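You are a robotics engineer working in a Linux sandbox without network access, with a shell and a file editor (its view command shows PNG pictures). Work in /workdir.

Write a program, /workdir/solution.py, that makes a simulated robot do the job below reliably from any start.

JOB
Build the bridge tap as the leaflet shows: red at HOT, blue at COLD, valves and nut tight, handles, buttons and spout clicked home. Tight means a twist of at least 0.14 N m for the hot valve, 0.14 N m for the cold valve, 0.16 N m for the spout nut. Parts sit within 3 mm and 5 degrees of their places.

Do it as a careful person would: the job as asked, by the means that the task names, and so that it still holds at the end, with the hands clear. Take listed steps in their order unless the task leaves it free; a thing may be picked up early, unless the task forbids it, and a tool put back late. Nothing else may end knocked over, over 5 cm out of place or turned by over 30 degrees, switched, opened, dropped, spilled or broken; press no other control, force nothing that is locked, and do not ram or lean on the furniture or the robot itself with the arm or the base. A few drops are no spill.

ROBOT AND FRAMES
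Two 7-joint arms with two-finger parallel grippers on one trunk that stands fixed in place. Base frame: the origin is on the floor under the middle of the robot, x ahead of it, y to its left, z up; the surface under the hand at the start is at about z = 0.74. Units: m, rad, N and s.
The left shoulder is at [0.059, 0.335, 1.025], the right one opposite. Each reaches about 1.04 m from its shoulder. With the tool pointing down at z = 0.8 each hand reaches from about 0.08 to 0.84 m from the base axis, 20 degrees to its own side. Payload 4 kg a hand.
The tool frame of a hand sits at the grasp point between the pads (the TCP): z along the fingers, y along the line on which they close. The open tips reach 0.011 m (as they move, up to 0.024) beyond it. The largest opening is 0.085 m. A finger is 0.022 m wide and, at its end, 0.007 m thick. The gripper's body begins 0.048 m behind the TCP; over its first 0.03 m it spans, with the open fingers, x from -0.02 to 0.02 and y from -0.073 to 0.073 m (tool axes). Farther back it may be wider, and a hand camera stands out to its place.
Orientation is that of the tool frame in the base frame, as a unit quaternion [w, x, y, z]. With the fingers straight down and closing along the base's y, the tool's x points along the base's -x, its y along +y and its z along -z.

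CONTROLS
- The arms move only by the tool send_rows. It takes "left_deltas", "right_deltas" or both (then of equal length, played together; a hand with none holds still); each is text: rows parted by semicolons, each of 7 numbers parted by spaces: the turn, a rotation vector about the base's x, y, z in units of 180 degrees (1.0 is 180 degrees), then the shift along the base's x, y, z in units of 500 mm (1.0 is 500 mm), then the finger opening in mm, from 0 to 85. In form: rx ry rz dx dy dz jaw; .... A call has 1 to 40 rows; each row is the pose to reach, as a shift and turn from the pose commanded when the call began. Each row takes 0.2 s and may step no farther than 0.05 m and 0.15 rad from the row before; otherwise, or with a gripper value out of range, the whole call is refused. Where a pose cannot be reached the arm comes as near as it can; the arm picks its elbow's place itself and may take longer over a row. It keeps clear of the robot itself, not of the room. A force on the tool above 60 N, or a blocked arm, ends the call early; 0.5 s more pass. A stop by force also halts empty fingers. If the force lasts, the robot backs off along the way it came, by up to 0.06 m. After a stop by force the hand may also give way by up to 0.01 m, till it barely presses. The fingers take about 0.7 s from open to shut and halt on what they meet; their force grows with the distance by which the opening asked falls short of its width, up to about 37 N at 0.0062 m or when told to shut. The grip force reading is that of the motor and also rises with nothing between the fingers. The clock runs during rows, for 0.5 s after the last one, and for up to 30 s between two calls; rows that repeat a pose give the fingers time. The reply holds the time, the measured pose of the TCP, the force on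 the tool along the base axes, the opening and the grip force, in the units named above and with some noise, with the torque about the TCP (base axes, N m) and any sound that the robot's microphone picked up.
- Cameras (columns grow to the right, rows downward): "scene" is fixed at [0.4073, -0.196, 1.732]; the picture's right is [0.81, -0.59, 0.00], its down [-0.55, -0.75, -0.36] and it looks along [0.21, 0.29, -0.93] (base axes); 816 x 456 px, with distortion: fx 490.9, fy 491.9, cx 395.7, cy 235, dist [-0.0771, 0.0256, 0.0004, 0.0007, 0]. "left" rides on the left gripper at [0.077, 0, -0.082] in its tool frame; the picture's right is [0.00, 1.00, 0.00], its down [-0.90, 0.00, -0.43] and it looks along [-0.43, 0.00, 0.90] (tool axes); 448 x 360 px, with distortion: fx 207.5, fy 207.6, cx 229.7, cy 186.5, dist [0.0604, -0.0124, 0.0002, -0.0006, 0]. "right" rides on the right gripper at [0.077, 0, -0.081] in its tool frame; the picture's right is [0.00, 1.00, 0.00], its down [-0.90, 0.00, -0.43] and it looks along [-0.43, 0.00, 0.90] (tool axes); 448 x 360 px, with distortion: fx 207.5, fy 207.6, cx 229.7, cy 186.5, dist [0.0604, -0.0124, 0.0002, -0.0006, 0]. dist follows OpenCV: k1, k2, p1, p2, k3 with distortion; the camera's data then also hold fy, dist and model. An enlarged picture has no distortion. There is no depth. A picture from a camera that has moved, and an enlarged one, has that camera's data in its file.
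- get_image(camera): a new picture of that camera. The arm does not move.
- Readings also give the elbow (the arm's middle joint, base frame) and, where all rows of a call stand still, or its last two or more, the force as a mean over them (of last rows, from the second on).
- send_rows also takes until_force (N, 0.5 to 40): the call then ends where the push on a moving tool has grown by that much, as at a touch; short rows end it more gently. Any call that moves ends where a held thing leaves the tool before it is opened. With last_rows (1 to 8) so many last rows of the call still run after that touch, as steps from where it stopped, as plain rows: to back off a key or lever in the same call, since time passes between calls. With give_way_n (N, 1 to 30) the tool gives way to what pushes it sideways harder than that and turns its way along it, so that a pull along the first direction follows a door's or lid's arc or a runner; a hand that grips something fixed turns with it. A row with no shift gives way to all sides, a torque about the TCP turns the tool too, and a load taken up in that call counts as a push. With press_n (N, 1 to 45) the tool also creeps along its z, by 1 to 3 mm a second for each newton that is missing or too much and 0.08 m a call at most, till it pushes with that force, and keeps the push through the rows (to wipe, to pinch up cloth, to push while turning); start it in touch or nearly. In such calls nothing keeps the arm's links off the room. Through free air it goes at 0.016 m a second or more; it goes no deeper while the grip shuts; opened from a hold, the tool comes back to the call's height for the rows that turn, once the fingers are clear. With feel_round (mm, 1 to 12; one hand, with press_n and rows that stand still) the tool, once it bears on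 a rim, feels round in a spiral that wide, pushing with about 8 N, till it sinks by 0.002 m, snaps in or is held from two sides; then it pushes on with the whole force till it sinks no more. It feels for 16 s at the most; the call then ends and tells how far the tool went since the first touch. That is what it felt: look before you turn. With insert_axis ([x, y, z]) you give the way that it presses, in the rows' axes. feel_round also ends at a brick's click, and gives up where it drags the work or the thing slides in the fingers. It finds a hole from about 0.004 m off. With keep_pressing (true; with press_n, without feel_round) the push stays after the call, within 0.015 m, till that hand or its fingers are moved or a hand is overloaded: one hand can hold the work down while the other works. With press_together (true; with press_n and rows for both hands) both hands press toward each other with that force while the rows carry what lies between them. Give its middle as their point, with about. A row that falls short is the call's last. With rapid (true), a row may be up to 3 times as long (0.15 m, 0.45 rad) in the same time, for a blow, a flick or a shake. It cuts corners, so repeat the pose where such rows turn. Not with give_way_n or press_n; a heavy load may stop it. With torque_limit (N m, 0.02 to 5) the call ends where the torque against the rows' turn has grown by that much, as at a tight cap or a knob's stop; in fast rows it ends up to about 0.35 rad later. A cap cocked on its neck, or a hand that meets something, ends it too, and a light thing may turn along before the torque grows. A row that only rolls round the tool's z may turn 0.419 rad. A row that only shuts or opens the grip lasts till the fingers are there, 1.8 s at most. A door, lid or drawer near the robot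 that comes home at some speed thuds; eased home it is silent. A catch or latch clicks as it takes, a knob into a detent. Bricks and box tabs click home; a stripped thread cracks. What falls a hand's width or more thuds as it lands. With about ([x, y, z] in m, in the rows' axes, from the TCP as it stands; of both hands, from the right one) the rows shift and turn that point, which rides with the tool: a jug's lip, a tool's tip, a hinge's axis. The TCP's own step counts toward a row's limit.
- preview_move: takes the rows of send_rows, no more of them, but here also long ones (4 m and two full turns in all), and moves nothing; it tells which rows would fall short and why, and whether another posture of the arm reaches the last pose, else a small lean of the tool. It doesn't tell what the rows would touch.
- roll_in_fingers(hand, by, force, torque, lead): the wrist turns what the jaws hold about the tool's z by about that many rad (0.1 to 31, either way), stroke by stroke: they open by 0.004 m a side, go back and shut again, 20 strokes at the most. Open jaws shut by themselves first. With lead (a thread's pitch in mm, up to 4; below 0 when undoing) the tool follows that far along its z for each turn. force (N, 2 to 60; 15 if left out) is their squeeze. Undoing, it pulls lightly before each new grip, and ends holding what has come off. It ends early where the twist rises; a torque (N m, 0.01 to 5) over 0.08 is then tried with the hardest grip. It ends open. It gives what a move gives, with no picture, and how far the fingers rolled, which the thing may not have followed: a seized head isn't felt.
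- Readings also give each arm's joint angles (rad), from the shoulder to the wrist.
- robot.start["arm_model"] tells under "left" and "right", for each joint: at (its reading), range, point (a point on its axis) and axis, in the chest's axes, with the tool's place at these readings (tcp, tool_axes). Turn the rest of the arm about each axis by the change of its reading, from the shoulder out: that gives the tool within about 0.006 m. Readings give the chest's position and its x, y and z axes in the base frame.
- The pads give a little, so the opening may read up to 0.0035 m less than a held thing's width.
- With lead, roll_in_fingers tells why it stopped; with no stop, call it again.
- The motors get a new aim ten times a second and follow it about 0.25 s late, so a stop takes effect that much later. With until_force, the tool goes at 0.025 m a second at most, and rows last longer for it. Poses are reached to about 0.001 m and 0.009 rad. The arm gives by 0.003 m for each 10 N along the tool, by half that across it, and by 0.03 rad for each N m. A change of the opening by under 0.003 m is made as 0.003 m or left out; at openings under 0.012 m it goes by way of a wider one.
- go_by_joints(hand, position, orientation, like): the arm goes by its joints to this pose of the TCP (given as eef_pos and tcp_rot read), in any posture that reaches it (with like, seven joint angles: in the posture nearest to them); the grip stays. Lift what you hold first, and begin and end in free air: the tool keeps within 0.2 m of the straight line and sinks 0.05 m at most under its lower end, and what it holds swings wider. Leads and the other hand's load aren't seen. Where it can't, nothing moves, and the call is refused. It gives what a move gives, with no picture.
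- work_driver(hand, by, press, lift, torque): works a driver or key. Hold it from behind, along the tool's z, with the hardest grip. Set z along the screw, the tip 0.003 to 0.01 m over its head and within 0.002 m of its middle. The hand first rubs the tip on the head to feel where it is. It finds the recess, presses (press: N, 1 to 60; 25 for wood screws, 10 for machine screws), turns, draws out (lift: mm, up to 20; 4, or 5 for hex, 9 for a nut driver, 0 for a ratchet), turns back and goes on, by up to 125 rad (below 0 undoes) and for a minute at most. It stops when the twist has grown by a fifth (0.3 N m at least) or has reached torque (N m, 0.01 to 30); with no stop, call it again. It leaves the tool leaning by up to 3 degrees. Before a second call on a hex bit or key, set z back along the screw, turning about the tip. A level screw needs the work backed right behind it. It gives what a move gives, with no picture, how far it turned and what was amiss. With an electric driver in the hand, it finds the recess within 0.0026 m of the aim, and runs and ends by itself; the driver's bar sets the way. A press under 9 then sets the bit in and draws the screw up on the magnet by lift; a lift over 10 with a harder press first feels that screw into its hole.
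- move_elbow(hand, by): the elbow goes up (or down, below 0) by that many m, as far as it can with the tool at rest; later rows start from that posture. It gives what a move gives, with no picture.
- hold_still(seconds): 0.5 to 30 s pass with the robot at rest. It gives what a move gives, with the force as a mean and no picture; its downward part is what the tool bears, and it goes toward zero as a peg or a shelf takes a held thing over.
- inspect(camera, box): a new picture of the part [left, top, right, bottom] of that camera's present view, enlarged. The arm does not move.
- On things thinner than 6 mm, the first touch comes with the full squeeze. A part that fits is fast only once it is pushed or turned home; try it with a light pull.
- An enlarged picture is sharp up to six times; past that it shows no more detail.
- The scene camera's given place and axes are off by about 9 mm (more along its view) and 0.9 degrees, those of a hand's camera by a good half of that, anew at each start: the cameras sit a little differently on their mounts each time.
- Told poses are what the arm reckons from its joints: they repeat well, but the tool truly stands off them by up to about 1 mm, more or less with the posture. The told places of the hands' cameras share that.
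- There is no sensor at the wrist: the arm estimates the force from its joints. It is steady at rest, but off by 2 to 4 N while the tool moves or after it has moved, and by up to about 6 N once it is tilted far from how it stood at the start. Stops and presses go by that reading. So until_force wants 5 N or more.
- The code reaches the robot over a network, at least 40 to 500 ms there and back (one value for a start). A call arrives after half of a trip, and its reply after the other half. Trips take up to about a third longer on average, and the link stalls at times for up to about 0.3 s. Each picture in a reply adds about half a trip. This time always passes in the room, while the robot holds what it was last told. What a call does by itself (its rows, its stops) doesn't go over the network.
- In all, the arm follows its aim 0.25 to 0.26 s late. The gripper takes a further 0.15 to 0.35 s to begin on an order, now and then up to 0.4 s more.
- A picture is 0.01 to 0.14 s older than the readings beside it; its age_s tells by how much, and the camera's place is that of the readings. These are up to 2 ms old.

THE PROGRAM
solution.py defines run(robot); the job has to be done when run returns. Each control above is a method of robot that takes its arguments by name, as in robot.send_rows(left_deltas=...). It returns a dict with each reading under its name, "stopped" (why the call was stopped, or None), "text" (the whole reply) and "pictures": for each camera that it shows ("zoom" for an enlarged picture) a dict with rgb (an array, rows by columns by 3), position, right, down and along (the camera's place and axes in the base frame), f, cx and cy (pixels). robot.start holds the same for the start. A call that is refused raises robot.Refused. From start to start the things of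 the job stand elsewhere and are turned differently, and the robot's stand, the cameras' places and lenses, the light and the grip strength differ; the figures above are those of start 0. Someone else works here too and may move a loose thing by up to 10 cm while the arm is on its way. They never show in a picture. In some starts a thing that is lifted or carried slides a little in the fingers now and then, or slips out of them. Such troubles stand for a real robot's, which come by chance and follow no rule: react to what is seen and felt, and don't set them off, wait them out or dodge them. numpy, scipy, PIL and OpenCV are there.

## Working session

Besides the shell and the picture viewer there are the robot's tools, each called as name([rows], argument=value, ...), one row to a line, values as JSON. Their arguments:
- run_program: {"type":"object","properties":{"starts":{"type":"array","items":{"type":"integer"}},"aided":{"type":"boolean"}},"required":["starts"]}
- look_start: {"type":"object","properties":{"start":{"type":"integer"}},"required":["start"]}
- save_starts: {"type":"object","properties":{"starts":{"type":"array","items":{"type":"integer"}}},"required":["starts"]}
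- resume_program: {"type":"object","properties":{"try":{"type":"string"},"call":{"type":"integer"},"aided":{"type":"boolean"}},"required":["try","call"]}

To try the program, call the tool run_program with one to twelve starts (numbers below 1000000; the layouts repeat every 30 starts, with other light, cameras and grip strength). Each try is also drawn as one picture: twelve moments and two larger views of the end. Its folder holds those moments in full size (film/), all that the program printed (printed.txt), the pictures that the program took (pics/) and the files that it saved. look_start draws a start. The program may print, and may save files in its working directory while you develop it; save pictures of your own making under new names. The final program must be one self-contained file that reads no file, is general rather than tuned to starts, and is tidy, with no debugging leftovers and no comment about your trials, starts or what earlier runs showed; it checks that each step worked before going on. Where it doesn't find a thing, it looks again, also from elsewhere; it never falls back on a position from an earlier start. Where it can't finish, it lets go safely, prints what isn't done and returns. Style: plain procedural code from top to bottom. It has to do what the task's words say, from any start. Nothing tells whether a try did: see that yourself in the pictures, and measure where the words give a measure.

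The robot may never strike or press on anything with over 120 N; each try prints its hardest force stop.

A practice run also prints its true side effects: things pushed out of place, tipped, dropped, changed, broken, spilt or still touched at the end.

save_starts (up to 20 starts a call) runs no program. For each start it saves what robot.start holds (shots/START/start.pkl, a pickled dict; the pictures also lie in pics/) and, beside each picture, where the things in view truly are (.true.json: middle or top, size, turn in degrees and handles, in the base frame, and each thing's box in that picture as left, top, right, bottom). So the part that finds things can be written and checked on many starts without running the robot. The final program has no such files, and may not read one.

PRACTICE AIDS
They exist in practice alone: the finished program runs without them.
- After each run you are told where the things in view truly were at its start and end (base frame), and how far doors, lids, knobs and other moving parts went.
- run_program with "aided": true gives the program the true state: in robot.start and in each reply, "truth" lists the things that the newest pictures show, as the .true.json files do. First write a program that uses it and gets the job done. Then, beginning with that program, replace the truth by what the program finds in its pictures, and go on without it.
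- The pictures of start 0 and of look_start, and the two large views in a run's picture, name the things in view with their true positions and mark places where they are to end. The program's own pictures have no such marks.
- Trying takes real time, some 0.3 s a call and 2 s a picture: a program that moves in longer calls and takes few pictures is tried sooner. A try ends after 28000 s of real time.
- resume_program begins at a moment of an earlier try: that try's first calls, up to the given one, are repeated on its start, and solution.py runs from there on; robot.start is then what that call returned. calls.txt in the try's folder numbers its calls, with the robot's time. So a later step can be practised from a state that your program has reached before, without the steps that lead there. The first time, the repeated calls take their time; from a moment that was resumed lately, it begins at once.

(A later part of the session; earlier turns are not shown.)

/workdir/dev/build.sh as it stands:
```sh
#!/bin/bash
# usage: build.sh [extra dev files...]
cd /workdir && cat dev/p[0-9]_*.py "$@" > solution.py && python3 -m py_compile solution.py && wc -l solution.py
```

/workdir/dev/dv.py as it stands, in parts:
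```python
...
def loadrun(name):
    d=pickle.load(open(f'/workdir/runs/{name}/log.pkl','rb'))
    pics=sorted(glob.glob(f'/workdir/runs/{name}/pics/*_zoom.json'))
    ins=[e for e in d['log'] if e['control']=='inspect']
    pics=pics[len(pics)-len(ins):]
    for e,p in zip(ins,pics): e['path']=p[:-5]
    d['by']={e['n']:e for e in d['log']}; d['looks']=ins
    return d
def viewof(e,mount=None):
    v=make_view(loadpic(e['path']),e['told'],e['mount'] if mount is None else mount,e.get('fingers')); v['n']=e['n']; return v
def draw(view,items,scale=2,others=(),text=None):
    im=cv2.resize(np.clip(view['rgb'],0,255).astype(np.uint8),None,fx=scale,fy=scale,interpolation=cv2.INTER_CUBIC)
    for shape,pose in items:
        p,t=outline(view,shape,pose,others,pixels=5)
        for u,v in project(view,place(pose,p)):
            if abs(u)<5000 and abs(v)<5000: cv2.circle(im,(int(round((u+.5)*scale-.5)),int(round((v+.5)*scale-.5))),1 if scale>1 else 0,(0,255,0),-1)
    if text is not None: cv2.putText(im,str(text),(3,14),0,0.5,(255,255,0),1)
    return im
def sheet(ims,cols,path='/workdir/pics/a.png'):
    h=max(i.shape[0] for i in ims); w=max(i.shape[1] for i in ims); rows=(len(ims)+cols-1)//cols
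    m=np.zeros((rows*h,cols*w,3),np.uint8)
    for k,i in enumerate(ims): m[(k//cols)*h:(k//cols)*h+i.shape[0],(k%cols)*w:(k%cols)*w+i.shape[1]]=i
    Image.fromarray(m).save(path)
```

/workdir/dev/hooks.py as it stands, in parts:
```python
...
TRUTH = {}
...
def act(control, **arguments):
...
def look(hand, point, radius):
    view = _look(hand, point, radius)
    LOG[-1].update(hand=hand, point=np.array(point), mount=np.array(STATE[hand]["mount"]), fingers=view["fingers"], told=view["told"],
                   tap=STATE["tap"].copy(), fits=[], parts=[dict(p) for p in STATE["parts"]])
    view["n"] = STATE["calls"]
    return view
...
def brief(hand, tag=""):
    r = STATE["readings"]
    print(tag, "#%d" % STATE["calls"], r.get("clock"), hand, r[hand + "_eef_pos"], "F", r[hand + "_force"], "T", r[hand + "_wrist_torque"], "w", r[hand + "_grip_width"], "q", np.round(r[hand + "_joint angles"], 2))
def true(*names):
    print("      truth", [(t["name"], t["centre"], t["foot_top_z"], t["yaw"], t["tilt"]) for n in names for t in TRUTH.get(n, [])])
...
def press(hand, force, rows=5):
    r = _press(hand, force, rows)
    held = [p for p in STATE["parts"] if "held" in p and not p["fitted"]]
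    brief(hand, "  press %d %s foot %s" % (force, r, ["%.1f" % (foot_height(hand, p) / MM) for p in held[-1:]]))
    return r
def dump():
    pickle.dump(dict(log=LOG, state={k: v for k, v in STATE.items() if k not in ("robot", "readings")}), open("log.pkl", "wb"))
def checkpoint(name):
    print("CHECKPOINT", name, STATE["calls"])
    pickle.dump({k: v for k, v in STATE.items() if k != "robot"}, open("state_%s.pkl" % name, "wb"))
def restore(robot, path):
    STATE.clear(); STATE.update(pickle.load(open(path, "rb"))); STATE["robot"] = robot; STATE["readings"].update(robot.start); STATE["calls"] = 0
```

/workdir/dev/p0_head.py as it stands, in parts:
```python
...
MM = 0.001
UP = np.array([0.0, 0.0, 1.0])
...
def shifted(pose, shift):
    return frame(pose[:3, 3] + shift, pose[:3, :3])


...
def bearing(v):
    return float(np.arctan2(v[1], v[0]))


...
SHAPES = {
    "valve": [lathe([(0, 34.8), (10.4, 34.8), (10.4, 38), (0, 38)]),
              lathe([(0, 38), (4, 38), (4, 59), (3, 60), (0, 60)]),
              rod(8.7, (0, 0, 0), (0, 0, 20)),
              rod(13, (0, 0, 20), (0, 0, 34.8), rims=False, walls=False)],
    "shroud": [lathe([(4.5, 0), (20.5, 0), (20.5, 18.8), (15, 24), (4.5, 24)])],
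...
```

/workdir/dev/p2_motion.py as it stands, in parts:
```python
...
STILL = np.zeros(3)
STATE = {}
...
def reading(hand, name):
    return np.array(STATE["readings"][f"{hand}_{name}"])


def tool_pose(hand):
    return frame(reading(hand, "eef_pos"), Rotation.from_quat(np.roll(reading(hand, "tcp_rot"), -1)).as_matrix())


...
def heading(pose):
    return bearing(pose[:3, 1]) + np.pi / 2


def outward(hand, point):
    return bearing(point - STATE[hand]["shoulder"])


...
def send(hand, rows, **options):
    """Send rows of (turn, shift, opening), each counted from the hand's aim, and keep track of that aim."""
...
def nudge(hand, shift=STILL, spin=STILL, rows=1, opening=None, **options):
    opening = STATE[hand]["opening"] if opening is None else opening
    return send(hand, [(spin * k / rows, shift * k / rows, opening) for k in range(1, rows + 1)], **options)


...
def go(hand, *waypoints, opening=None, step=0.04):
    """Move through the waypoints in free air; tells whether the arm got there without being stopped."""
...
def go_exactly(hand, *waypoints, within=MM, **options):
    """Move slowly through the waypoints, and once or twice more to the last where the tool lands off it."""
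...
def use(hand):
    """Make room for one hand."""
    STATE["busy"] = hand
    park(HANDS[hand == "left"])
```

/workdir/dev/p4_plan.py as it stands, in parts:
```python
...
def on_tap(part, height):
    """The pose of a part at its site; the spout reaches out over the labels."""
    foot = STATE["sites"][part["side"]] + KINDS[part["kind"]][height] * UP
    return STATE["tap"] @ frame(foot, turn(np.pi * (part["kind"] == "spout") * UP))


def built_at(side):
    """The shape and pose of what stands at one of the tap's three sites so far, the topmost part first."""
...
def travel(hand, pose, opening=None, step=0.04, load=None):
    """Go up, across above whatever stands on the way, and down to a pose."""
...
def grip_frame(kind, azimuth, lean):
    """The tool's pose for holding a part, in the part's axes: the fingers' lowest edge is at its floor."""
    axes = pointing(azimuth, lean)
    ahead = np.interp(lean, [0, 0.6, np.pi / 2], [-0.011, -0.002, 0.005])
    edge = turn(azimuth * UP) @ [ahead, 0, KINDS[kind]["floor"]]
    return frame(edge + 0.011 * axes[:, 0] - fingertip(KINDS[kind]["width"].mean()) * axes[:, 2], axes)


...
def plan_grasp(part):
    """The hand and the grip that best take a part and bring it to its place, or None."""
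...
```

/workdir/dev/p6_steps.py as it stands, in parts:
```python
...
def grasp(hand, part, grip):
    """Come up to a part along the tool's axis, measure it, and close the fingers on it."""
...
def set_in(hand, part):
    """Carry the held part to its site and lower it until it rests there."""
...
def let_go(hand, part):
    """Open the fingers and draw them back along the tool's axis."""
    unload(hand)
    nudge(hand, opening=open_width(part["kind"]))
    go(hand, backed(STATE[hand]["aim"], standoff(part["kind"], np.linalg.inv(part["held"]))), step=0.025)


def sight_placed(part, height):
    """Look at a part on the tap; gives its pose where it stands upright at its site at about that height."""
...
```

```bash
cd /workdir; ls runs; grep -l roll_in runs/*/calls.txt; grep -n -A12 "stroke" runs/013_start4/printed.txt | cut -c1-220 | tail -90
```

```text
002_start1
004_start2
005_start5
006_start5
007_start5
008_start5
009_start5
010_start5
011_start5
012_start12
012_start2
012_start21
013_start3
013_start4
014_start6
014_start7
runs/007_start5/calls.txt
26:stroke 6 #72 145.2 left [0.6645, 0.0761, 0.8419] F [0.1, 3.4, -1.1] T [-0.24, 0.0, 0.09] w 0.024 q [ 0.64  1.07  0.7   0.89 -0.6   1.35 -1.44]
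27-      truth [('hot valve', [0.665, 0.075, 0.823], -100.0, 0), ('tap body', [0.665, 0.0, 0.792], -90.0, 0)]
28-    torque 0.64 0.02 1.33
29-      truth [('hot valve', [0.665, 0.075, 0.823], -100.0, 0), ('tap body', [0.665, 0.0, 0.792], -90.0, 0)]
30-screwed True
31-   after #76 score 0.00 quality 0.00 [0.6647 0.0751 0.7932] tilt [0. 0.] yaw -0.1
32-      truth [('hot valve', [0.665, 0.075, 0.823], -100.0, 0)]
33-plan valve blue left -0.28 0.12
34-   close #78 score 0.64 quality 0.80 [0.5943 0.1806 0.7532] tilt [-0.  0.] yaw 0.0
35-      truth [('cold valve', [0.595, 0.18, 0.783], -90.0, 0)]
36-grip #83 157.5 left [0.5919, 0.1807, 0.8027] F [0.0, -0.8, 1.3] T [-0.32, 0.04, 0.0] w 0.0256 q [ 0.45  0.77  0.31  1.59 -0.35  0.7   0.29]
37-   site #86 score 0.45 quality 0.73 [ 0.6644 -0.0742  0.7512] tilt [-0.  0.] yaw -0.1
38-   held #88 score 0.54 quality 0.86 [ 0.6661 -0.0739  0.8187] tilt [-0.4  0.7] yaw -15.3 [ 2.  -0.5 -0.4] [-0.6  1.  -0.1]
--
46:stroke 0 #101 189.7 right [0.6649, -0.0743, 0.847] F [-4.7, -1.9, 3.3] T [-0.08, -0.11, 0.13] w 0.0236 q [ 0.72  1.12  0.96  0.89 -0.84  1.44 -1.71]
47-      truth [('cold valve', [0.665, -0.075, 0.829], 23.0, 0), ('tap body', [0.665, 0.0, 0.792], -90.0, 0)]
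48:stroke 1 #106 203.3 right [0.6652, -0.0739, 0.8469] F [-5.5, -2.8, -1.6] T [0.16, -0.21, 0.18] w 0.0232 q [ 0.7   1.12  0.94  0.88 -0.83  1.44 -1.72]
49-      truth [('cold valve', [0.665, -0.075, 0.828], 143.0, 0), ('tap body', [0.665, 0.0, 0.792], -90.0, 0)]
50:stroke 2 #111 216.2 right [0.6655, -0.0741, 0.8449] F [-4.3, -1.8, -0.4] T [0.2, -0.34, 0.11] w 0.0232 q [ 0.69  1.11  0.88  0.87 -0.78  1.43 -1.73]
51-      truth [('cold valve', [0.665, -0.075, 0.827], -97.0, 0), ('tap body', [0.665, 0.0, 0.792], -90.0, 0)]
52:stroke 3 #115 228.8 right [0.6653, -0.0742, 0.844] F [-2.8, -2.2, 0.8] T [0.1, -0.09, 0.12] w 0.0232 q [ 0.7   1.12  0.92  0.88 -0.82  1.44 -1.72]
53-      truth [('cold valve', [0.665, -0.075, 0.826], 24.0, 0), ('tap body', [0.665, 0.0, 0.792], -90.0, 0)]
54:stroke 4 #118 239.1 right [0.6653, -0.0743, 0.8431] F [-5.1, -3.2, -0.6] T [0.31, -0.34, 0.2] w 0.0232 q [ 0.71  1.12  0.93  0.89 -0.82  1.42 -1.72]
55-      truth [('cold valve', [0.665, -0.075, 0.824], 143.0, 0), ('tap body', [0.665, 0.0, 0.792], -90.0, 0)]
56:stroke 5 #122 250.3 right [0.6655, -0.0738, 0.8427] F [-3.7, -3.7, -0.5] T [0.14, -0.26, 0.48] w 0.0232 q [ 0.71  1.13  0.95  0.89 -0.83  1.43 -1.7 ]
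57-      truth [('cold valve', [0.665, -0.075, 0.823], -96.0, 0), ('tap body', [0.665, 0.0, 0.792], -90.0, 0)]
58-   ! 127 260.0 {'stopped': 'stopped in row 3 (right hand): the torque grew by the amount asked; the commanded pose is now the measured one', 'stopped in row 3 (right hand)': 'the torque grew by the amount asked; the c
59:stroke 6 #127 260.0 right [0.6652, -0.0745, 0.842] F [-0.8, -2.1, -0.5] T [0.24, -0.14, 0.19] w 0.024 q [ 0.15  1.13 -0.79  0.83  0.71  1.39  1.64]
60-      truth [('cold valve', [0.665, -0.075, 0.823], -102.0, 0), ('tap body', [0.665, 0.0, 0.792], -90.0, 0)]
61-    torque 0.75 0.17 2.347
62-      truth [('cold valve', [0.665, -0.075, 0.823], -102.0, 0), ('tap body', [0.665, 0.0, 0.792], -90.0, 0)]
63-screwed True
64-   after #131 score 0.00 quality 0.00 [ 0.666  -0.0738  0.7932] tilt [0. 0.] yaw -0.1
65-      truth [('cold valve', [0.665, -0.075, 0.823], -102.0, 0)]
66-plan shroud blue left -0.12 0.12
67-   close #134 score 0.57 quality 0.67 [0.5943 0.2705 0.7512] tilt [-0.  0.] yaw -0.0
68-      truth [('valve shroud', [0.595, 0.27, 0.763], -90.0, 0), ('valve shroud', [0.675, 0.27, 0.763], -90.0, 0)]
69-grip #139 277.5 left [0.5918, 0.2704, 0.7804] F [-0.2, 2.7, -2.1] T [-0.36, 0.1, 0.03] w 0.0408 q [ 0.3   0.79  0.32  1.67 -0.4   0.63  0.35]
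70-   site #142 score 0.64 quality 0.91 [ 0.6651 -0.0742  0.7932] tilt [0. 0.] yaw -0.1
71-   held #144 score 0.57 quality 0.74 [ 0.6658 -0.0732  0.8595] tilt [0.6 0.1] yaw -30.4 [ 0.8 -0.6 -0.7] [-0.2 -0.1 -0. ]
--
119:stroke 0 #216 385.7 right [0.6654, 0.0018, 0.8567] F [-7.2, -1.3, 2.7] T [0.04, -0.44, 0.16] w 0.0396 q [ 0.69  1.17  0.81  0.6  -0.73  1.53 -1.85]
120-      truth [('spout nut', [0.665, 0.001, 0.837], 45.0, 0), ('tap body', [0.665, 0.001, 0.792], -90.0, 0)]
121:stroke 1 #221 398.9 right [0.6656, 0.0024, 0.8556] F [-6.1, -3.7, 1.8] T [0.28, -0.23, -0.03] w 0.0396 q [ 0.67  1.16  0.69  0.6  -0.62  1.5  -1.88]
122-      truth [('spout nut', [0.666, 0.001, 0.836], 165.0, 0), ('tap body', [0.666, 0.001, 0.792], -90.0, 0)]
123:stroke 2 #226 412.1 right [0.6657, 0.0013, 0.853] F [-3.4, -1.2, -0.8] T [0.08, -0.18, 0.1] w 0.0396 q [ 0.69  1.17  0.77  0.61 -0.7   1.51 -1.86]
124-      truth [('spout nut', [0.666, 0.001, 0.835], -75.0, 0), ('tap body', [0.666, 0.001, 0.792], -90.0, 0)]
125:stroke 3 #231 425.3 right [0.6658, 0.001, 0.8529] F [-3.2, -2.1, -1.3] T [0.08, -0.29, 0.19] w 0.0396 q [ 0.66  1.15  0.66  0.62 -0.61  1.48 -1.88]
126-      truth [('spout nut', [0.666, 0.001, 0.834], 45.0, 0), ('tap body', [0.666, 0.001, 0.792], -90.0, 0)]
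127-   ! 235 435.7 {'stopped': 'stopped in row 8 (right hand): the torque grew by the amount asked; the commanded pose is now the measured one', 'stopped in row 8 (right hand)': 'the torque grew by the amount asked; the 
128:stroke 4 #235 435.7 right [0.6672, 0.0015, 0.8528] F [0.7, -0.7, 0.3] T [0.31, -0.19, -0.16] w 0.0408 q [ 0.55  1.13  0.2   0.57 -0.18  1.45 -0.02]
129-      truth [('spout nut', [0.666, 0.001, 0.833], -67.0, 0), ('tap body', [0.666, 0.001, 0.792], -90.0, 0)]
130-    torque 0.29 0.26 0.415
131-    torque 0.42 0.26 0.389
132-    torque 0.45 0.26 0.362
133-    torque 0.49 0.26 0.336
134-    torque 0.5 0.26 0.313
135-    torque 0.5 0.26 0.287
136-   ! 246 447.7 {'stopped': 'stopped in row 2 (right hand): the torque grew by the amount asked; the commanded pose is now the measured one', 'stopped in row 2 (right hand)': 'the torque grew by the amount asked; the 
137:stroke 5 #246 447.7 right [0.6655, 0.0011, 0.8516] F [-1.3, -0.8, 0.0] T [0.15, -0.02, 0.14] w 0.0408 q [ 0.34  1.21 -0.75  0.56  0.7   1.51  1.86]
138-      truth [('spout nut', [0.666, 0.001, 0.833], -66.0, 0), ('tap body', [0.666, 0.001, 0.792], -90.0, 0)]
139-    torque 0.35 0.1 2.551
140-    torque 0.43 0.1 2.528
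141-    torque 0.4 0.1 2.509
142-    torque 0.42 0.1 2.484
143-    torque 0.44 0.1 2.458
144-    torque 0.49 0.1 2.431
145-   ! 256 457.0 {'stopped': 'stopped in row 3 (right hand): the torque grew by the amount asked; the commanded pose is now the measured one', 'stopped in row 3 (right hand)': 'the torque grew by the amount asked; the 
146:stroke 6 #256 457.0 right [0.6661, 0.0006, 0.8512] F [0.1, -1.2, 1.6] T [0.1, -0.17, 0.12] w 0.0408 q [ 0.34  1.19 -0.71  0.58  0.65  1.48  1.82]
147-      truth [('spout nut', [0.666, 0.001, 0.833], -67.0, 0), ('tap body', [0.666, 0.001, 0.792], -90.0, 0)]
148-    torque 0.47 0.12 2.515
149-    torque 0.44 0.12 2.488
150-    torque 0.38 0.12 2.461
151-    torque 0.37 0.12 2.435
152-    torque 0.37 0.12 2.411
153-    torque 0.36 0.12 2.384
154-   ! 265 465.3 {'stopped': 'stopped in row 2 (right hand): the torque grew by the amount asked; the commanded pose is now the measured one', 'stopped in row 2 (right hand)': 'the torque grew by the amount asked; the 
155:stroke 7 #265 465.3 right [0.6661, 0.0005, 0.8515] F [-0.3, -0.9, -0.1] T [-0.08, -0.11, 0.11] w 0.0408 q [ 0.35  1.2  -0.7   0.56  0.64  1.5   1.89]
156-      truth [('spout nut', [0.666, 0.001, 0.833], -65.0, 0), ('tap body', [0.666, 0.001, 0.792], -90.0, 0)]
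157-    torque 0.39 0.01 2.564
158-    torque 0.38 0.01 2.547
159-    torque 0.41 0.01 2.522
160-    torque 0.4 0.01 2.494
161-    torque 0.43 0.01 2.469
162-    torque 0.49 0.01 2.444
163-      truth [('spout nut', [0.666, 0.001, 0.833], -73.0, 0), ('tap body', [0.666, 0.001, 0.792], -90.0, 0)]
164-screwed True
165-   after #274 score 0.00 quality 0.00 [0.6668 0.0016 0.8252] tilt [0. 0.] yaw -0.1
166-      truth [('spout nut', [0.666, 0.001, 0.833], -72.0, 0)]
167-plan handle blue right 0.09 0.0
```

```bash
cd /workdir; grep -n -B1 -A2 roll_in runs/007_start5/calls.txt | cut -c1-300; grep -n -i -A6 "roll" runs/007_start5/printed.txt | cut -c1-400 | head -40; grep -n "slip\|left the\|thud" runs/0*/printed.txt | cut -c1-260 | head -20
```

```text
16-16 21.9 s hold_still
17:17 53.7 s roll_in_fingers
18-18 54.0 s inspect
30:roll 53.7 left [0.6654, 0.0748, 0.8586] [0.0, -0.143, 0.99, -0.002] F [-0.8, -0.6, -0.3] T [0.04, -0.15, 0.17] w 0.0405 0.0 q [0.199, 1.066, -0.597, 0.833, 0.525, 1.354, 2.218] {'fingers rolled': 6.004, 'strokes': 3}
31-clock: 53.7
32-left_eef_pos: [0.6654, 0.0748, 0.8586]
33-left_tcp_rot: [0.0, -0.143, 0.99, -0.002]
34-left_force: [-0.8, -0.6, -0.3]
35-left_mean force: [-0.86, -0.53, -0.24]
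36-left_wrist_torque: [0.04, -0.15, 0.17]
--
52:fingers rolled: 6.004
53-strokes: 3
```

```bash
cd /workdir; ls runs/014_start6/pics | head -30; ls runs/014_start6/pics | wc -l; head -20 runs/014_start6/calls.txt; sed -n 30,60p runs/007_start5/printed.txt | cut -c1-200; nproc; free -m
```

```text
000_left.json
000_left.png
000_right.json
000_right.png
000_scene.json
000_scene.png
006_zoom.json
006_zoom.png
007_zoom.json
007_zoom.png
008_zoom.json
008_zoom.png
009_zoom.json
009_zoom.png
010_zoom.json
010_zoom.png
013_zoom.json
013_zoom.png
015_zoom.json
015_zoom.png
017_zoom.json
017_zoom.png
020_zoom.json
020_zoom.png
022_zoom.json
022_zoom.png
026_zoom.json
026_zoom.png
029_zoom.json
029_zoom.png
104
1 7.3 s go_by_joints
2 14.5 s go_by_joints
3 17.4 s send_rows
4 17.5 s inspect
5 17.6 s inspect
6 17.8 s inspect
7 17.9 s inspect
8 18.4 s inspect
9 23.7 s send_rows
10 23.8 s inspect
11 25.8 s send_rows
12 25.9 s inspect
13 28.2 s send_rows
14 28.3 s inspect
15 31.3 s send_rows
16 31.4 s inspect
17 33.8 s send_rows
18 33.9 s inspect
19 38.5 s send_rows
20 42.3 s send_rows
roll 53.7 left [0.6654, 0.0748, 0.8586] [0.0, -0.143, 0.99, -0.002] F [-0.8, -0.6, -0.3] T [0.04, -0.15, 0.17] w 0.0405 0.0 q [0.199, 1.066, -0.597, 0.833, 0.525, 1.354, 2.218] {'fingers rolled': 6.00
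clock: 53.7
left_eef_pos: [0.6654, 0.0748, 0.8586]
left_tcp_rot: [0.0, -0.143, 0.99, -0.002]
left_force: [-0.8, -0.6, -0.3]
left_mean force: [-0.86, -0.53, -0.24]
left_wrist_torque: [0.04, -0.15, 0.17]
left_grip_width: 0.0405
left_grip_force: 0.0
left_joint angles: [0.199, 1.066, -0.597, 0.833, 0.525, 1.354, 2.218]
left_elbow: [0.4211, 0.2639, 1.2309]
right_eef_pos: [0.4004, -0.3999, 1.0501]
right_tcp_rot: [0.0, 0.0, 1.0, 0.0]
right_force: [-1.2, -0.5, 0.9]
right_mean force: [-1.18, -0.47, 0.87]
right_wrist_torque: [0.1, -0.07, -0.02]
right_grip_width: 0.0852
right_grip_force: 0.1
right_joint angles: [-1.145, 0.274, -1.182, 1.709, 0.26, 1.335, 3.058]
right_elbow: [0.0958, -0.4319, 1.431]
chest position: [-0.0001, -0.0001, 1.0248]
chest axes: [[1.0, 0.0, 0.0], [0.0, 1.0, 0.0], [0.0, 0.0, 1.0]]
fingers rolled: 6.004
strokes: 3
2
               total        used        free      shared  buff/cache   available
Mem:            3984         231        3844          13          63        3753
Swap:              0           0           0
```

```bash
cd /workdir; cat > dev/x4.py <<'E'
def profile(hand, n, step):
    for k in range(n):
        nudge(hand, spin=step * UP, rows=2)
        r = act("hold_still", seconds=0.5)
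        act("inspect", camera=hand, box=[200, 150, 260, 200]) if k % 3 == 2 else None
        print("    T %.2f heading %.1f" % (reading(hand, "wrist_torque")[2], np.degrees(heading(tool_pose(hand)))), [t["yaw"] for t in TRUTH.get("spout nut", [])], [t["yaw"] for t in TRUTH.get("tap body", [])])
def run(robot):
    try:
        restore(robot, "/workdir/runs/014_start6/state_nut.pkl")
        part = STATE["parts"][5]; hand = "right"; use(hand)
        rest = on_tap(part, "rest")
        STROKE = 4 * np.pi / 3
        az = outward(hand, rest[:3, 3]) - bearing(rest[:3, 0])
        grip = rest @ grip_frame("nut", az + STROKE / 2, 0)
        travel(hand, shifted(grip, 0.03 * UP), 0.05)
        for stroke in range(4):
            sunk = stroke * MM
            go_exactly(hand, shifted(grip, -sunk * UP), opening=0.05)
            rows = [(STILL, STILL, 0)] + [(-STROKE * t * UP, -(1 + 2 * (stroke == 0)) * MM * t * UP, 0) for t in np.arange(1, 12) / 11]
            send(hand, rows, torque_limit=0.45)
            brief(hand, "stroke"); true("spout nut")
            send(hand, [(STILL, STILL, 0.05)] + [(STROKE * t * UP, STILL, 0.05) for t in np.arange(1, 12) / 11])
        go_exactly(hand, shifted(rest @ grip_frame("nut", az + 1.0, 0), -4.5 * MM * UP))
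        nudge(hand, opening=0)
        profile(hand, 3, 0.0)
        profile(hand, 6, -0.2)
        profile(hand, 21, -0.04)
        profile(hand, 3, 0.02)
        nudge(hand, opening=0.05)
        profile(hand, 3, 0.0)
        r = act("roll_in_fingers", hand=hand, by=3.0, force=15, torque=0.3, lead=1.5); print(r["text"][-400:]); STATE[hand]["aim"] = tool_pose(hand)
        STATE[hand]["opening"] = 0.05
        profile(hand, 3, 0.0)
        r = act("roll_in_fingers", hand=hand, by=3.0, force=15, torque=0.6, lead=1.5); print(r["text"][-400:]); STATE[hand]["aim"] = tool_pose(hand)
        profile(hand, 3, 0.0)
        go(hand, shifted(STATE[hand]["aim"], 0.05 * UP))
        part["fitted"] = True
        sight_placed(part, "seat")
        checkpoint("tight")
        part = STATE["parts"][10]
        hand, grip = plan_grasp(part)
        print(hand, grip)
        if not grasp(hand, part, grip): return print("no grasp")
        brief(hand, "grip"); true("swivel spout")
        go(hand, shifted(STATE[hand]["aim"], 0.045 * UP), step=0.02)
        brief(hand, "lifted"); true("swivel spout")
        if not set_in(hand, part): return print("not in")
        true("swivel spout")
        for f in (15, 25, 35, 45):
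            if press(hand, f): break
        look(hand, on_tap(part, "entry")[:3, 3], 0.05); true("swivel spout", "tap body")
        let_go(hand, part)
        sight_placed(part, "seat")
    finally:
        dump()
E
dev/build.sh dev/hooks.py dev/x4.py
```

```text
1190 solution.py
```

resume_program(try="014_start6", call=95, aided=true)

```text
start 6: the program ran to its end; ended at 311 s after 128 calls; force stops 0; side effects: mt spout is still touched; picture: runs/015_start6/film.png
truly, at the start (base frame, m): valve shroud middle [0.595, 0.27, 0.763], turned -90.0 degrees; valve shroud middle [0.675, 0.27, 0.763], turned -90.0 degrees; bearing ring middle [0.755, 0.27, 0.755], turned -90.0 degrees; hot valve middle [0.66, 0.18, 0.783], turned -90.0 degrees; hot handle middle [0.595, -0.28, 0.764], turned -90.0 degrees; hot button middle [0.765, 0.18, 0.775], turned -90.0 degrees; cold valve middle [0.595, 0.18, 0.783], turned -90.0 degrees; cold handle middle [0.695, -0.28, 0.764], turned -70.0 degrees; cold button middle [0.715, 0.18, 0.775], turned -90.0 degrees; spout nut middle [0.57, -0.185, 0.759], turned -90.0 degrees; swivel spout middle [0.82, -0.074, 0.828], turned 180.0 degrees; tap body middle [0.665, 0.0, 0.792], turned -90.0 degrees; tap board middle [0.685, 0.0, 0.761], turned -90.0 degrees
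truly, at the end (base frame, m): valve shroud middle [0.595, 0.27, 0.763], turned -90.0 degrees; valve shroud middle [0.688, 0.298, 0.763], turned -92.0 degrees; bearing ring middle [0.665, 0.0, 0.821], turned -120.0 degrees; hot valve middle [0.66, 0.18, 0.783], turned -90.0 degrees; hot handle middle [0.595, -0.28, 0.764], turned -90.0 degrees; hot button middle [0.765, 0.18, 0.775], turned -90.0 degrees; cold valve middle [0.595, 0.18, 0.783], turned -90.0 degrees; cold handle middle [0.695, -0.28, 0.764], turned -70.0 degrees; cold button middle [0.715, 0.18, 0.775], turned -90.0 degrees; spout nut middle [0.665, 0.0, 0.833], turned -75.0 degrees; swivel spout middle [0.623, -0.041, 0.946], turned -92.0 degrees; tap body middle [0.665, 0.0, 0.792], turned -90.0 degrees; tap board middle [0.685, 0.0, 0.761], turned -90.0 degrees; tap leaflet middle [1.012, 0.002, 0.873], turned -96.0 degrees

right_grip_width: 0.06
right_grip_force: 0.0
right_joint angles: [0.389, 1.148, -0.442, 0.6, 0.405, 1.442, -1.175]
right_elbow: [0.4161, -0.19, 1.2001]
chest position: [-0.0001, -0.0, 1.0251]
chest axes: [[1.0, 0.0, 0.0], [0.0, 1.0, 0.0], [0.0, 0.0, 1.0]]
fingers rolled: 0.017
strokes: 2
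stopped: the twist at the wrist rose to the torque asked for
    T -0.04 heading -30.9 [-75.0] [-90.0]
    T -0.04 heading -30.9 [-75.0] [-90.0]
    T -0.05 heading -30.9 [-75.0] [-90.0]
   ! 109 287.7 ['run'] {'stopped': 'the twist at the wrist rose to the torque asked for', 'fingers rolled': 0.017, 'strokes': 2}
6, 1.33]
right_wrist_torque: [0.27, -0.2, -0.06]
right_grip_width: 0.06
right_grip_force: 0.1
right_joint angles: [0.393, 1.147, -0.426, 0.602, 0.391, 1.44, -1.185]
right_elbow: [0.415, -0.1889, 1.2011]
chest position: [-0.0001, -0.0, 1.0251]
chest axes: [[1.0, 0.0, 0.0], [0.0, 1.0, 0.0], [0.0, 0.0, 1.0]]
fingers rolled: 0.017
strokes: 2
stopped: the twist at the wrist rose to the torque asked for
    T -0.07 heading -31.8 [-75.0] [-90.0]
    T -0.07 heading -31.8 [-75.0] [-90.0]
    T -0.06 heading -31.8 [-75.0] [-90.0]
  sight_site   #119 298s site   q 0.54 [664.2  -0.3 751. ] tilt [0. 0.] up 1.00 yaw -0.2 | true [0.665, 0.0, 0.792] foot 0.751 yaw -90.0 tilt 0
  sight_placed #120 298s nut    q 0.80 [664.6  -0.3 826.7] tilt [-0. -0.] up 1.00 yaw -0.2 | true [0.665, 0.0, 0.833] foot 0.825 yaw -75.0 tilt 0
CHECKPOINT tight 120
right [[ 0.1803 -0.9659  0.1857 -0.0026]
 [-0.673  -0.2588 -0.6929  0.0099]
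 [ 0.7174  0.     -0.6967  0.0657]
 [ 0.      0.      0.      1.    ]]
  close_look   #122 301s spout  q 0.76 [ 819.1 -131.1  749.4] tilt [0.  1.9] up 1.00 yaw 91.8 | true [0.82, -0.074, 0.828] foot 0.748 yaw 180.0 tilt 2
grip #124 304.5 right [0.8094, -0.1314, 0.8154] F [-0.3, 0.8, 1.3] T [0.12, 0.1, 0.05] w 0.0179 q [ 0.31  0.96  0.1   1.44  0.94 -0.08 -0.94]
      truth [('swivel spout', [0.82, -0.074, 0.828], [0.748, 0.908], -180.0, 2)]
lifted #125 306.7 right [0.8093, -0.1317, 0.8602] F [-0.4, -0.2, -0.3] T [-0.01, 0.15, -0.02] w 0.0179 q [ 0.22  0.88 -0.07  1.44  0.98  0.05 -0.9 ]
      truth [('swivel spout', [0.82, -0.074, 0.873], [0.793, 0.953], -180.0, 2)]
  sight_held   #127 311s spout  q 0.79 [677.4 -43.6 866.4] tilt [-0.2  0.4] up 1.00 yaw 174.9 | true [0.623, -0.041, 0.946] foot 0.868 yaw -92.0 tilt 1
  sight_site   #128 311s site   q 0.26 [664.7  -0.1 751. ] tilt [-0. -0.] up 1.00 yaw -0.2 | true [0.665, 0.0, 0.792] foot 0.751 yaw -90.0 tilt 0
not in
```

```bash
cd /workdir; grep -v "^left\|^right\|^chest" runs/015_start6/printed.txt | cut -c1-200 | head -70; cat > /tmp/v.py <<'E'
exec(open('/workdir/dev/dv.py').read())
d=loadrun('015_start6'); STATE.update(d['state'])
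ims=[]
for e in d['looks'][-6:]:
    if 'fits' not in e: continue
    v=viewof(e); STATE['tap']=e['tap']; STATE['parts']=e['parts']
    items=[((SHAPES[k] if k in SHAPES else built_at(None)[0]),p) for tag,k,q,p in e['fits']]
    ims.append(draw(v,items,1.4 and 2,text=e['n'])[::1,::1])
sheet([cv2.resize(i,None,fx=.7,fy=.7,interpolation=cv2.INTER_AREA) for i in ims],2)
E
python3 /tmp/v.py
```

```text
stroke #3 132.6 right [0.6639, -0.0007, 0.8559] F [0.8, 1.2, 4.2] T [-0.06, 0.0, -0.06] w 0.0395 q [ 0.69  1.16  0.76  0.63 -0.68  1.51 -1.87]
      truth [('spout nut', [0.665, 0.0, 0.837], [0.829, 0.845], 45.0, 0)]
stroke #6 145.1 right [0.6641, -0.0002, 0.8549] F [-0.7, 0.1, 0.5] T [0.06, -0.32, -0.08] w 0.0395 q [ 0.7   1.17  0.82  0.62 -0.74  1.52 -1.84]
      truth [('spout nut', [0.665, 0.0, 0.836], [0.828, 0.844], 165.0, 0)]
stroke #9 156.5 right [0.6641, 0.0004, 0.8536] F [1.0, 3.0, 0.1] T [0.12, 0.13, -0.01] w 0.0395 q [ 0.68  1.16  0.73  0.62 -0.66  1.5  -1.87]
      truth [('spout nut', [0.665, 0.0, 0.835], [0.827, 0.843], -76.0, 0)]
stroke #12 167.6 right [0.664, -0.0002, 0.8526] F [0.3, 0.5, 0.4] T [0.06, -0.13, -0.08] w 0.0395 q [ 0.7   1.18  0.83  0.62 -0.75  1.52 -1.84]
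      truth [('spout nut', [0.665, 0.0, 0.834], [0.826, 0.842], 44.0, 0)]
    T -0.01 heading 86.4 [44.0] [-90.0]
    T 0.00 heading 86.4 [44.0] [-90.0]
    T -0.01 heading 86.4 [44.0] [-90.0]
    T 0.01 heading 75.0 [33.0] [-90.0]
    T -0.04 heading 63.5 [21.0] [-90.0]
    T -0.11 heading 52.1 [10.0] [-90.0]
    T -0.09 heading 40.5 [-2.0] [-90.0]
    T -0.06 heading 29.1 [-13.0] [-90.0]
    T -0.02 heading 17.5 [-25.0] [-90.0]
    T -0.12 heading 15.2 [-27.0] [-90.0]
    T -0.15 heading 13.1 [-29.0] [-90.0]
    T -0.11 heading 10.8 [-32.0] [-90.0]
    T -0.07 heading 8.6 [-34.0] [-90.0]
    T -0.06 heading 6.3 [-36.0] [-90.0]
    T -0.02 heading 4.0 [-39.0] [-90.0]
    T -0.07 heading 1.7 [-41.0] [-90.0]
    T -0.02 heading -0.5 [-43.0] [-90.0]
    T -0.03 heading -2.7 [-45.0] [-90.0]
    T -0.05 heading -5.2 [-48.0] [-90.0]
    T -0.07 heading -7.5 [-50.0] [-90.0]
    T -0.02 heading -9.5 [-52.0] [-90.0]
    T -0.02 heading -11.8 [-55.0] [-90.0]
    T 0.03 heading -14.3 [-57.0] [-90.0]
    T 0.03 heading -16.3 [-59.0] [-90.0]
    T 0.07 heading -18.5 [-61.0] [-90.0]
    T 0.06 heading -21.0 [-64.0] [-90.0]
    T 0.15 heading -23.0 [-66.0] [-90.0]
    T 0.19 heading -25.2 [-68.0] [-90.0]
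    T 0.19 heading -27.8 [-71.0] [-90.0]
    T 0.20 heading -29.9 [-73.0] [-90.0]
    T -0.19 heading -29.4 [-73.0] [-90.0]
    T -0.33 heading -28.7 [-73.0] [-90.0]
    T -0.29 heading -27.7 [-72.0] [-90.0]
    T -0.05 heading -27.1 [-72.0] [-90.0]
    T -0.05 heading -27.1 [-72.0] [-90.0]
    T -0.05 heading -27.1 [-72.0] [-90.0]
   ! 101 268.7 ['run'] {'stopped': 'the twist at the wrist rose to the torque asked for', 'fingers rolled': 0.017, 'strokes': 2}
.25, 1.15]
fingers rolled: 0.017
strokes: 2
stopped: the twist at the wrist rose to the torque asked for
    T -0.04 heading -30.9 [-75.0] [-90.0]
    T -0.04 heading -30.9 [-75.0] [-90.0]
    T -0.05 heading -30.9 [-75.0] [-90.0]
   ! 109 287.7 ['run'] {'stopped': 'the twist at the wrist rose to the torque asked for', 'fingers rolled': 0.017, 'strokes': 2}
6, 1.33]
fingers rolled: 0.017
strokes: 2
stopped: the twist at the wrist rose to the torque asked for
    T -0.07 heading -31.8 [-75.0] [-90.0]
    T -0.07 heading -31.8 [-75.0] [-90.0]
    T -0.06 heading -31.8 [-75.0] [-90.0]
  sight_site   #119 298s site   q 0.54 [664.2  -0.3 751. ] tilt [0. 0.] up 1.00 yaw -0.2 | true [0.665, 0.0, 0.792] foot 0.751 yaw -90.0 tilt 0
  sight_placed #120 298s nut    q 0.80 [664.6  -0.3 826.7] tilt [-0. -0.] up 1.00 yaw -0.2 | true [0.665, 0.0, 0.833] foot 0.825 yaw -75.0 tilt 0
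CHECKPOINT tight 120
 [-0.673  -0.2588 -0.6929  0.0099]
 [ 0.7174  0.     -0.6967  0.0657]
 [ 0.      0.      0.      1.    ]]
  close_look   #122 301s spout  q 0.76 [ 819.1 -131.1  749.4] tilt [0.  1.9] up 1.00 yaw 91.8 | true [0.82, -0.074, 0.828] foot 0.748 yaw 180.0 tilt 2
grip #124 304.5 right [0.8094, -0.1314, 0.8154] F [-0.3, 0.8, 1.3] T [0.12, 0.1, 0.05] w 0.0179 q [ 0.31  0.96  0.1   1.44  0.94 -0.08 -0.94]
      truth [('swivel spout', [0.82, -0.074, 0.828], [0.748, 0.908], -180.0, 2)]
lifted #125 306.7 right [0.8093, -0.1317, 0.8602] F [-0.4, -0.2, -0.3] T [-0.01, 0.15, -0.02] w 0.0179 q [ 0.22  0.88 -0.07  1.44  0.98  0.05 -0.9 ]
```

View /workdir/pics/a.png

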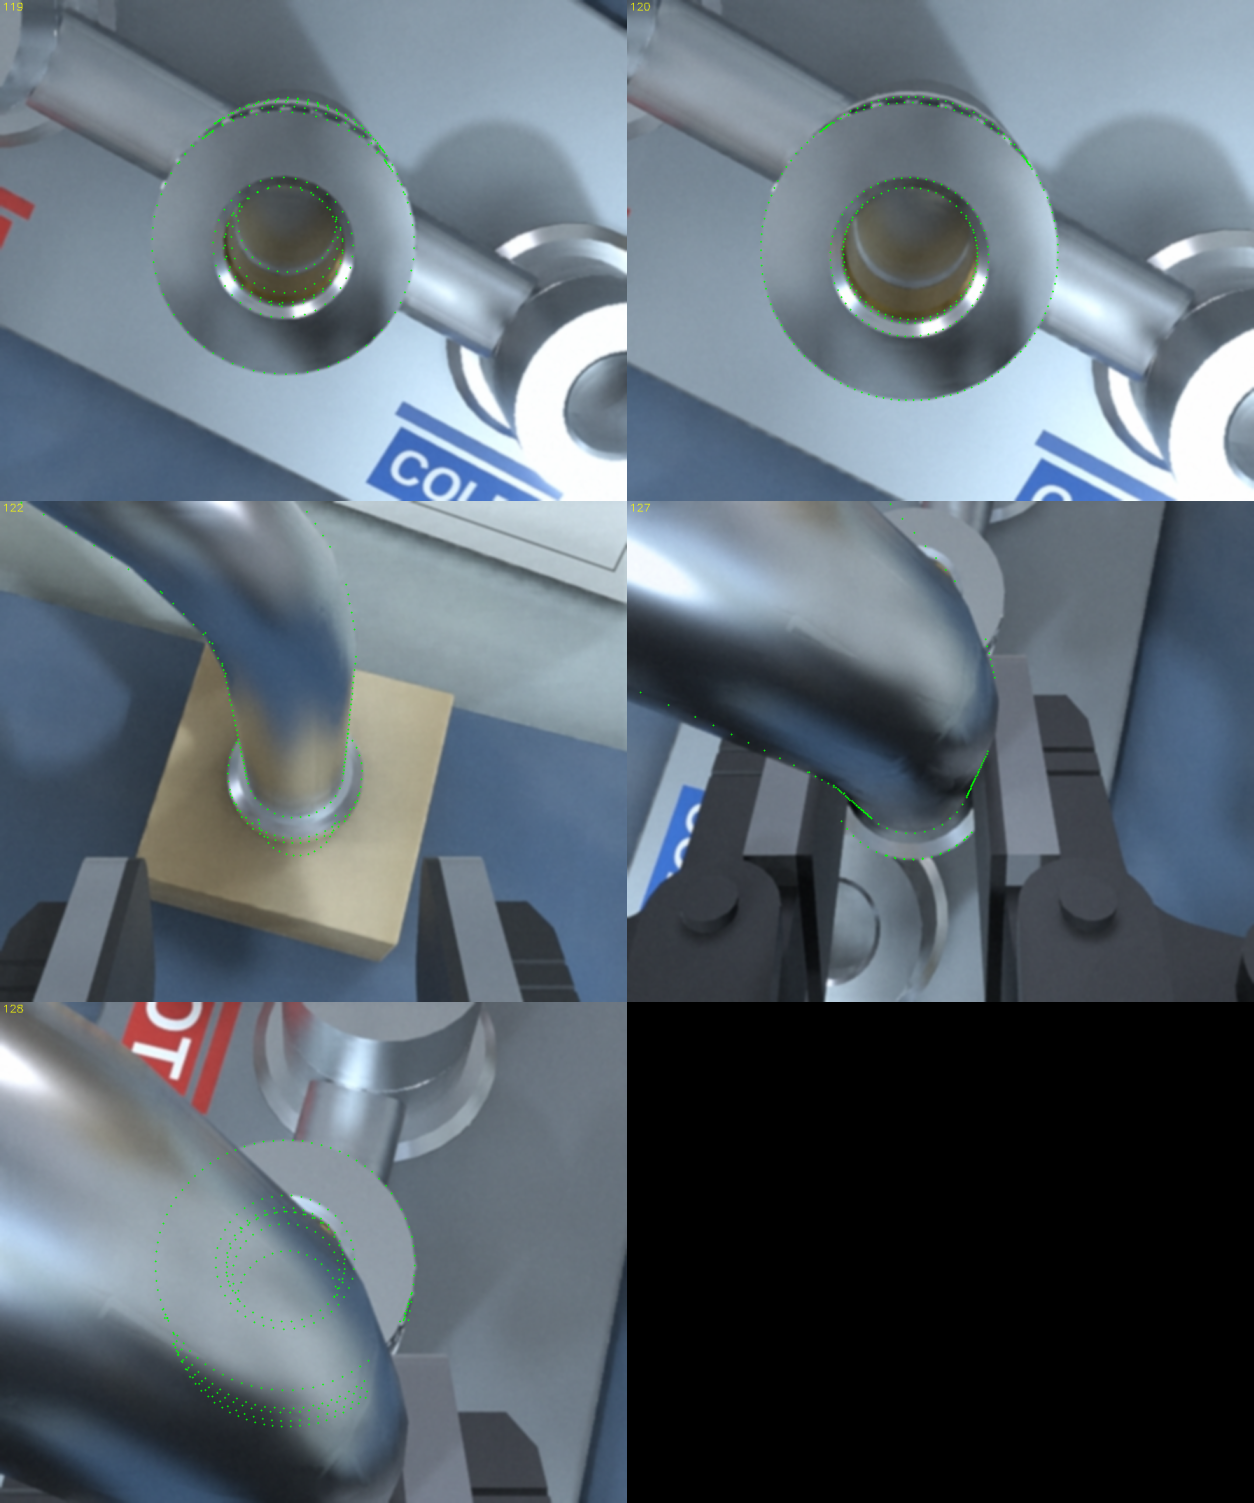

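```bash
cd /workdir
cat > /tmp/v.py <<'E'
exec(open('/workdir/dev/dv.py').read())
ims=[]
for n in ('014_start6','014_start7'):
  d=loadrun(n); STATE.update(d['state'])
  for e in d['looks']:
    if not any(f[0]=='sight_placed' and f[1]=='ring' for f in e['fits']): continue
    v=viewof(e); STATE['tap']=e['tap']; STATE['parts']=e['parts']
    ims.append(draw(v,[],2,text=e['n']))
    ims.append(draw(v,[(SHAPES['ring'],on_tap(e['parts'][4],'seat'))],2,others=[built_at(None)],text=e['n']))
sheet([cv2.resize(i,None,fx=.7,fy=.7,interpolation=cv2.INTER_AREA) for i in ims],2)
E
python3 /tmp/v.py
```

```text
(no output)
```

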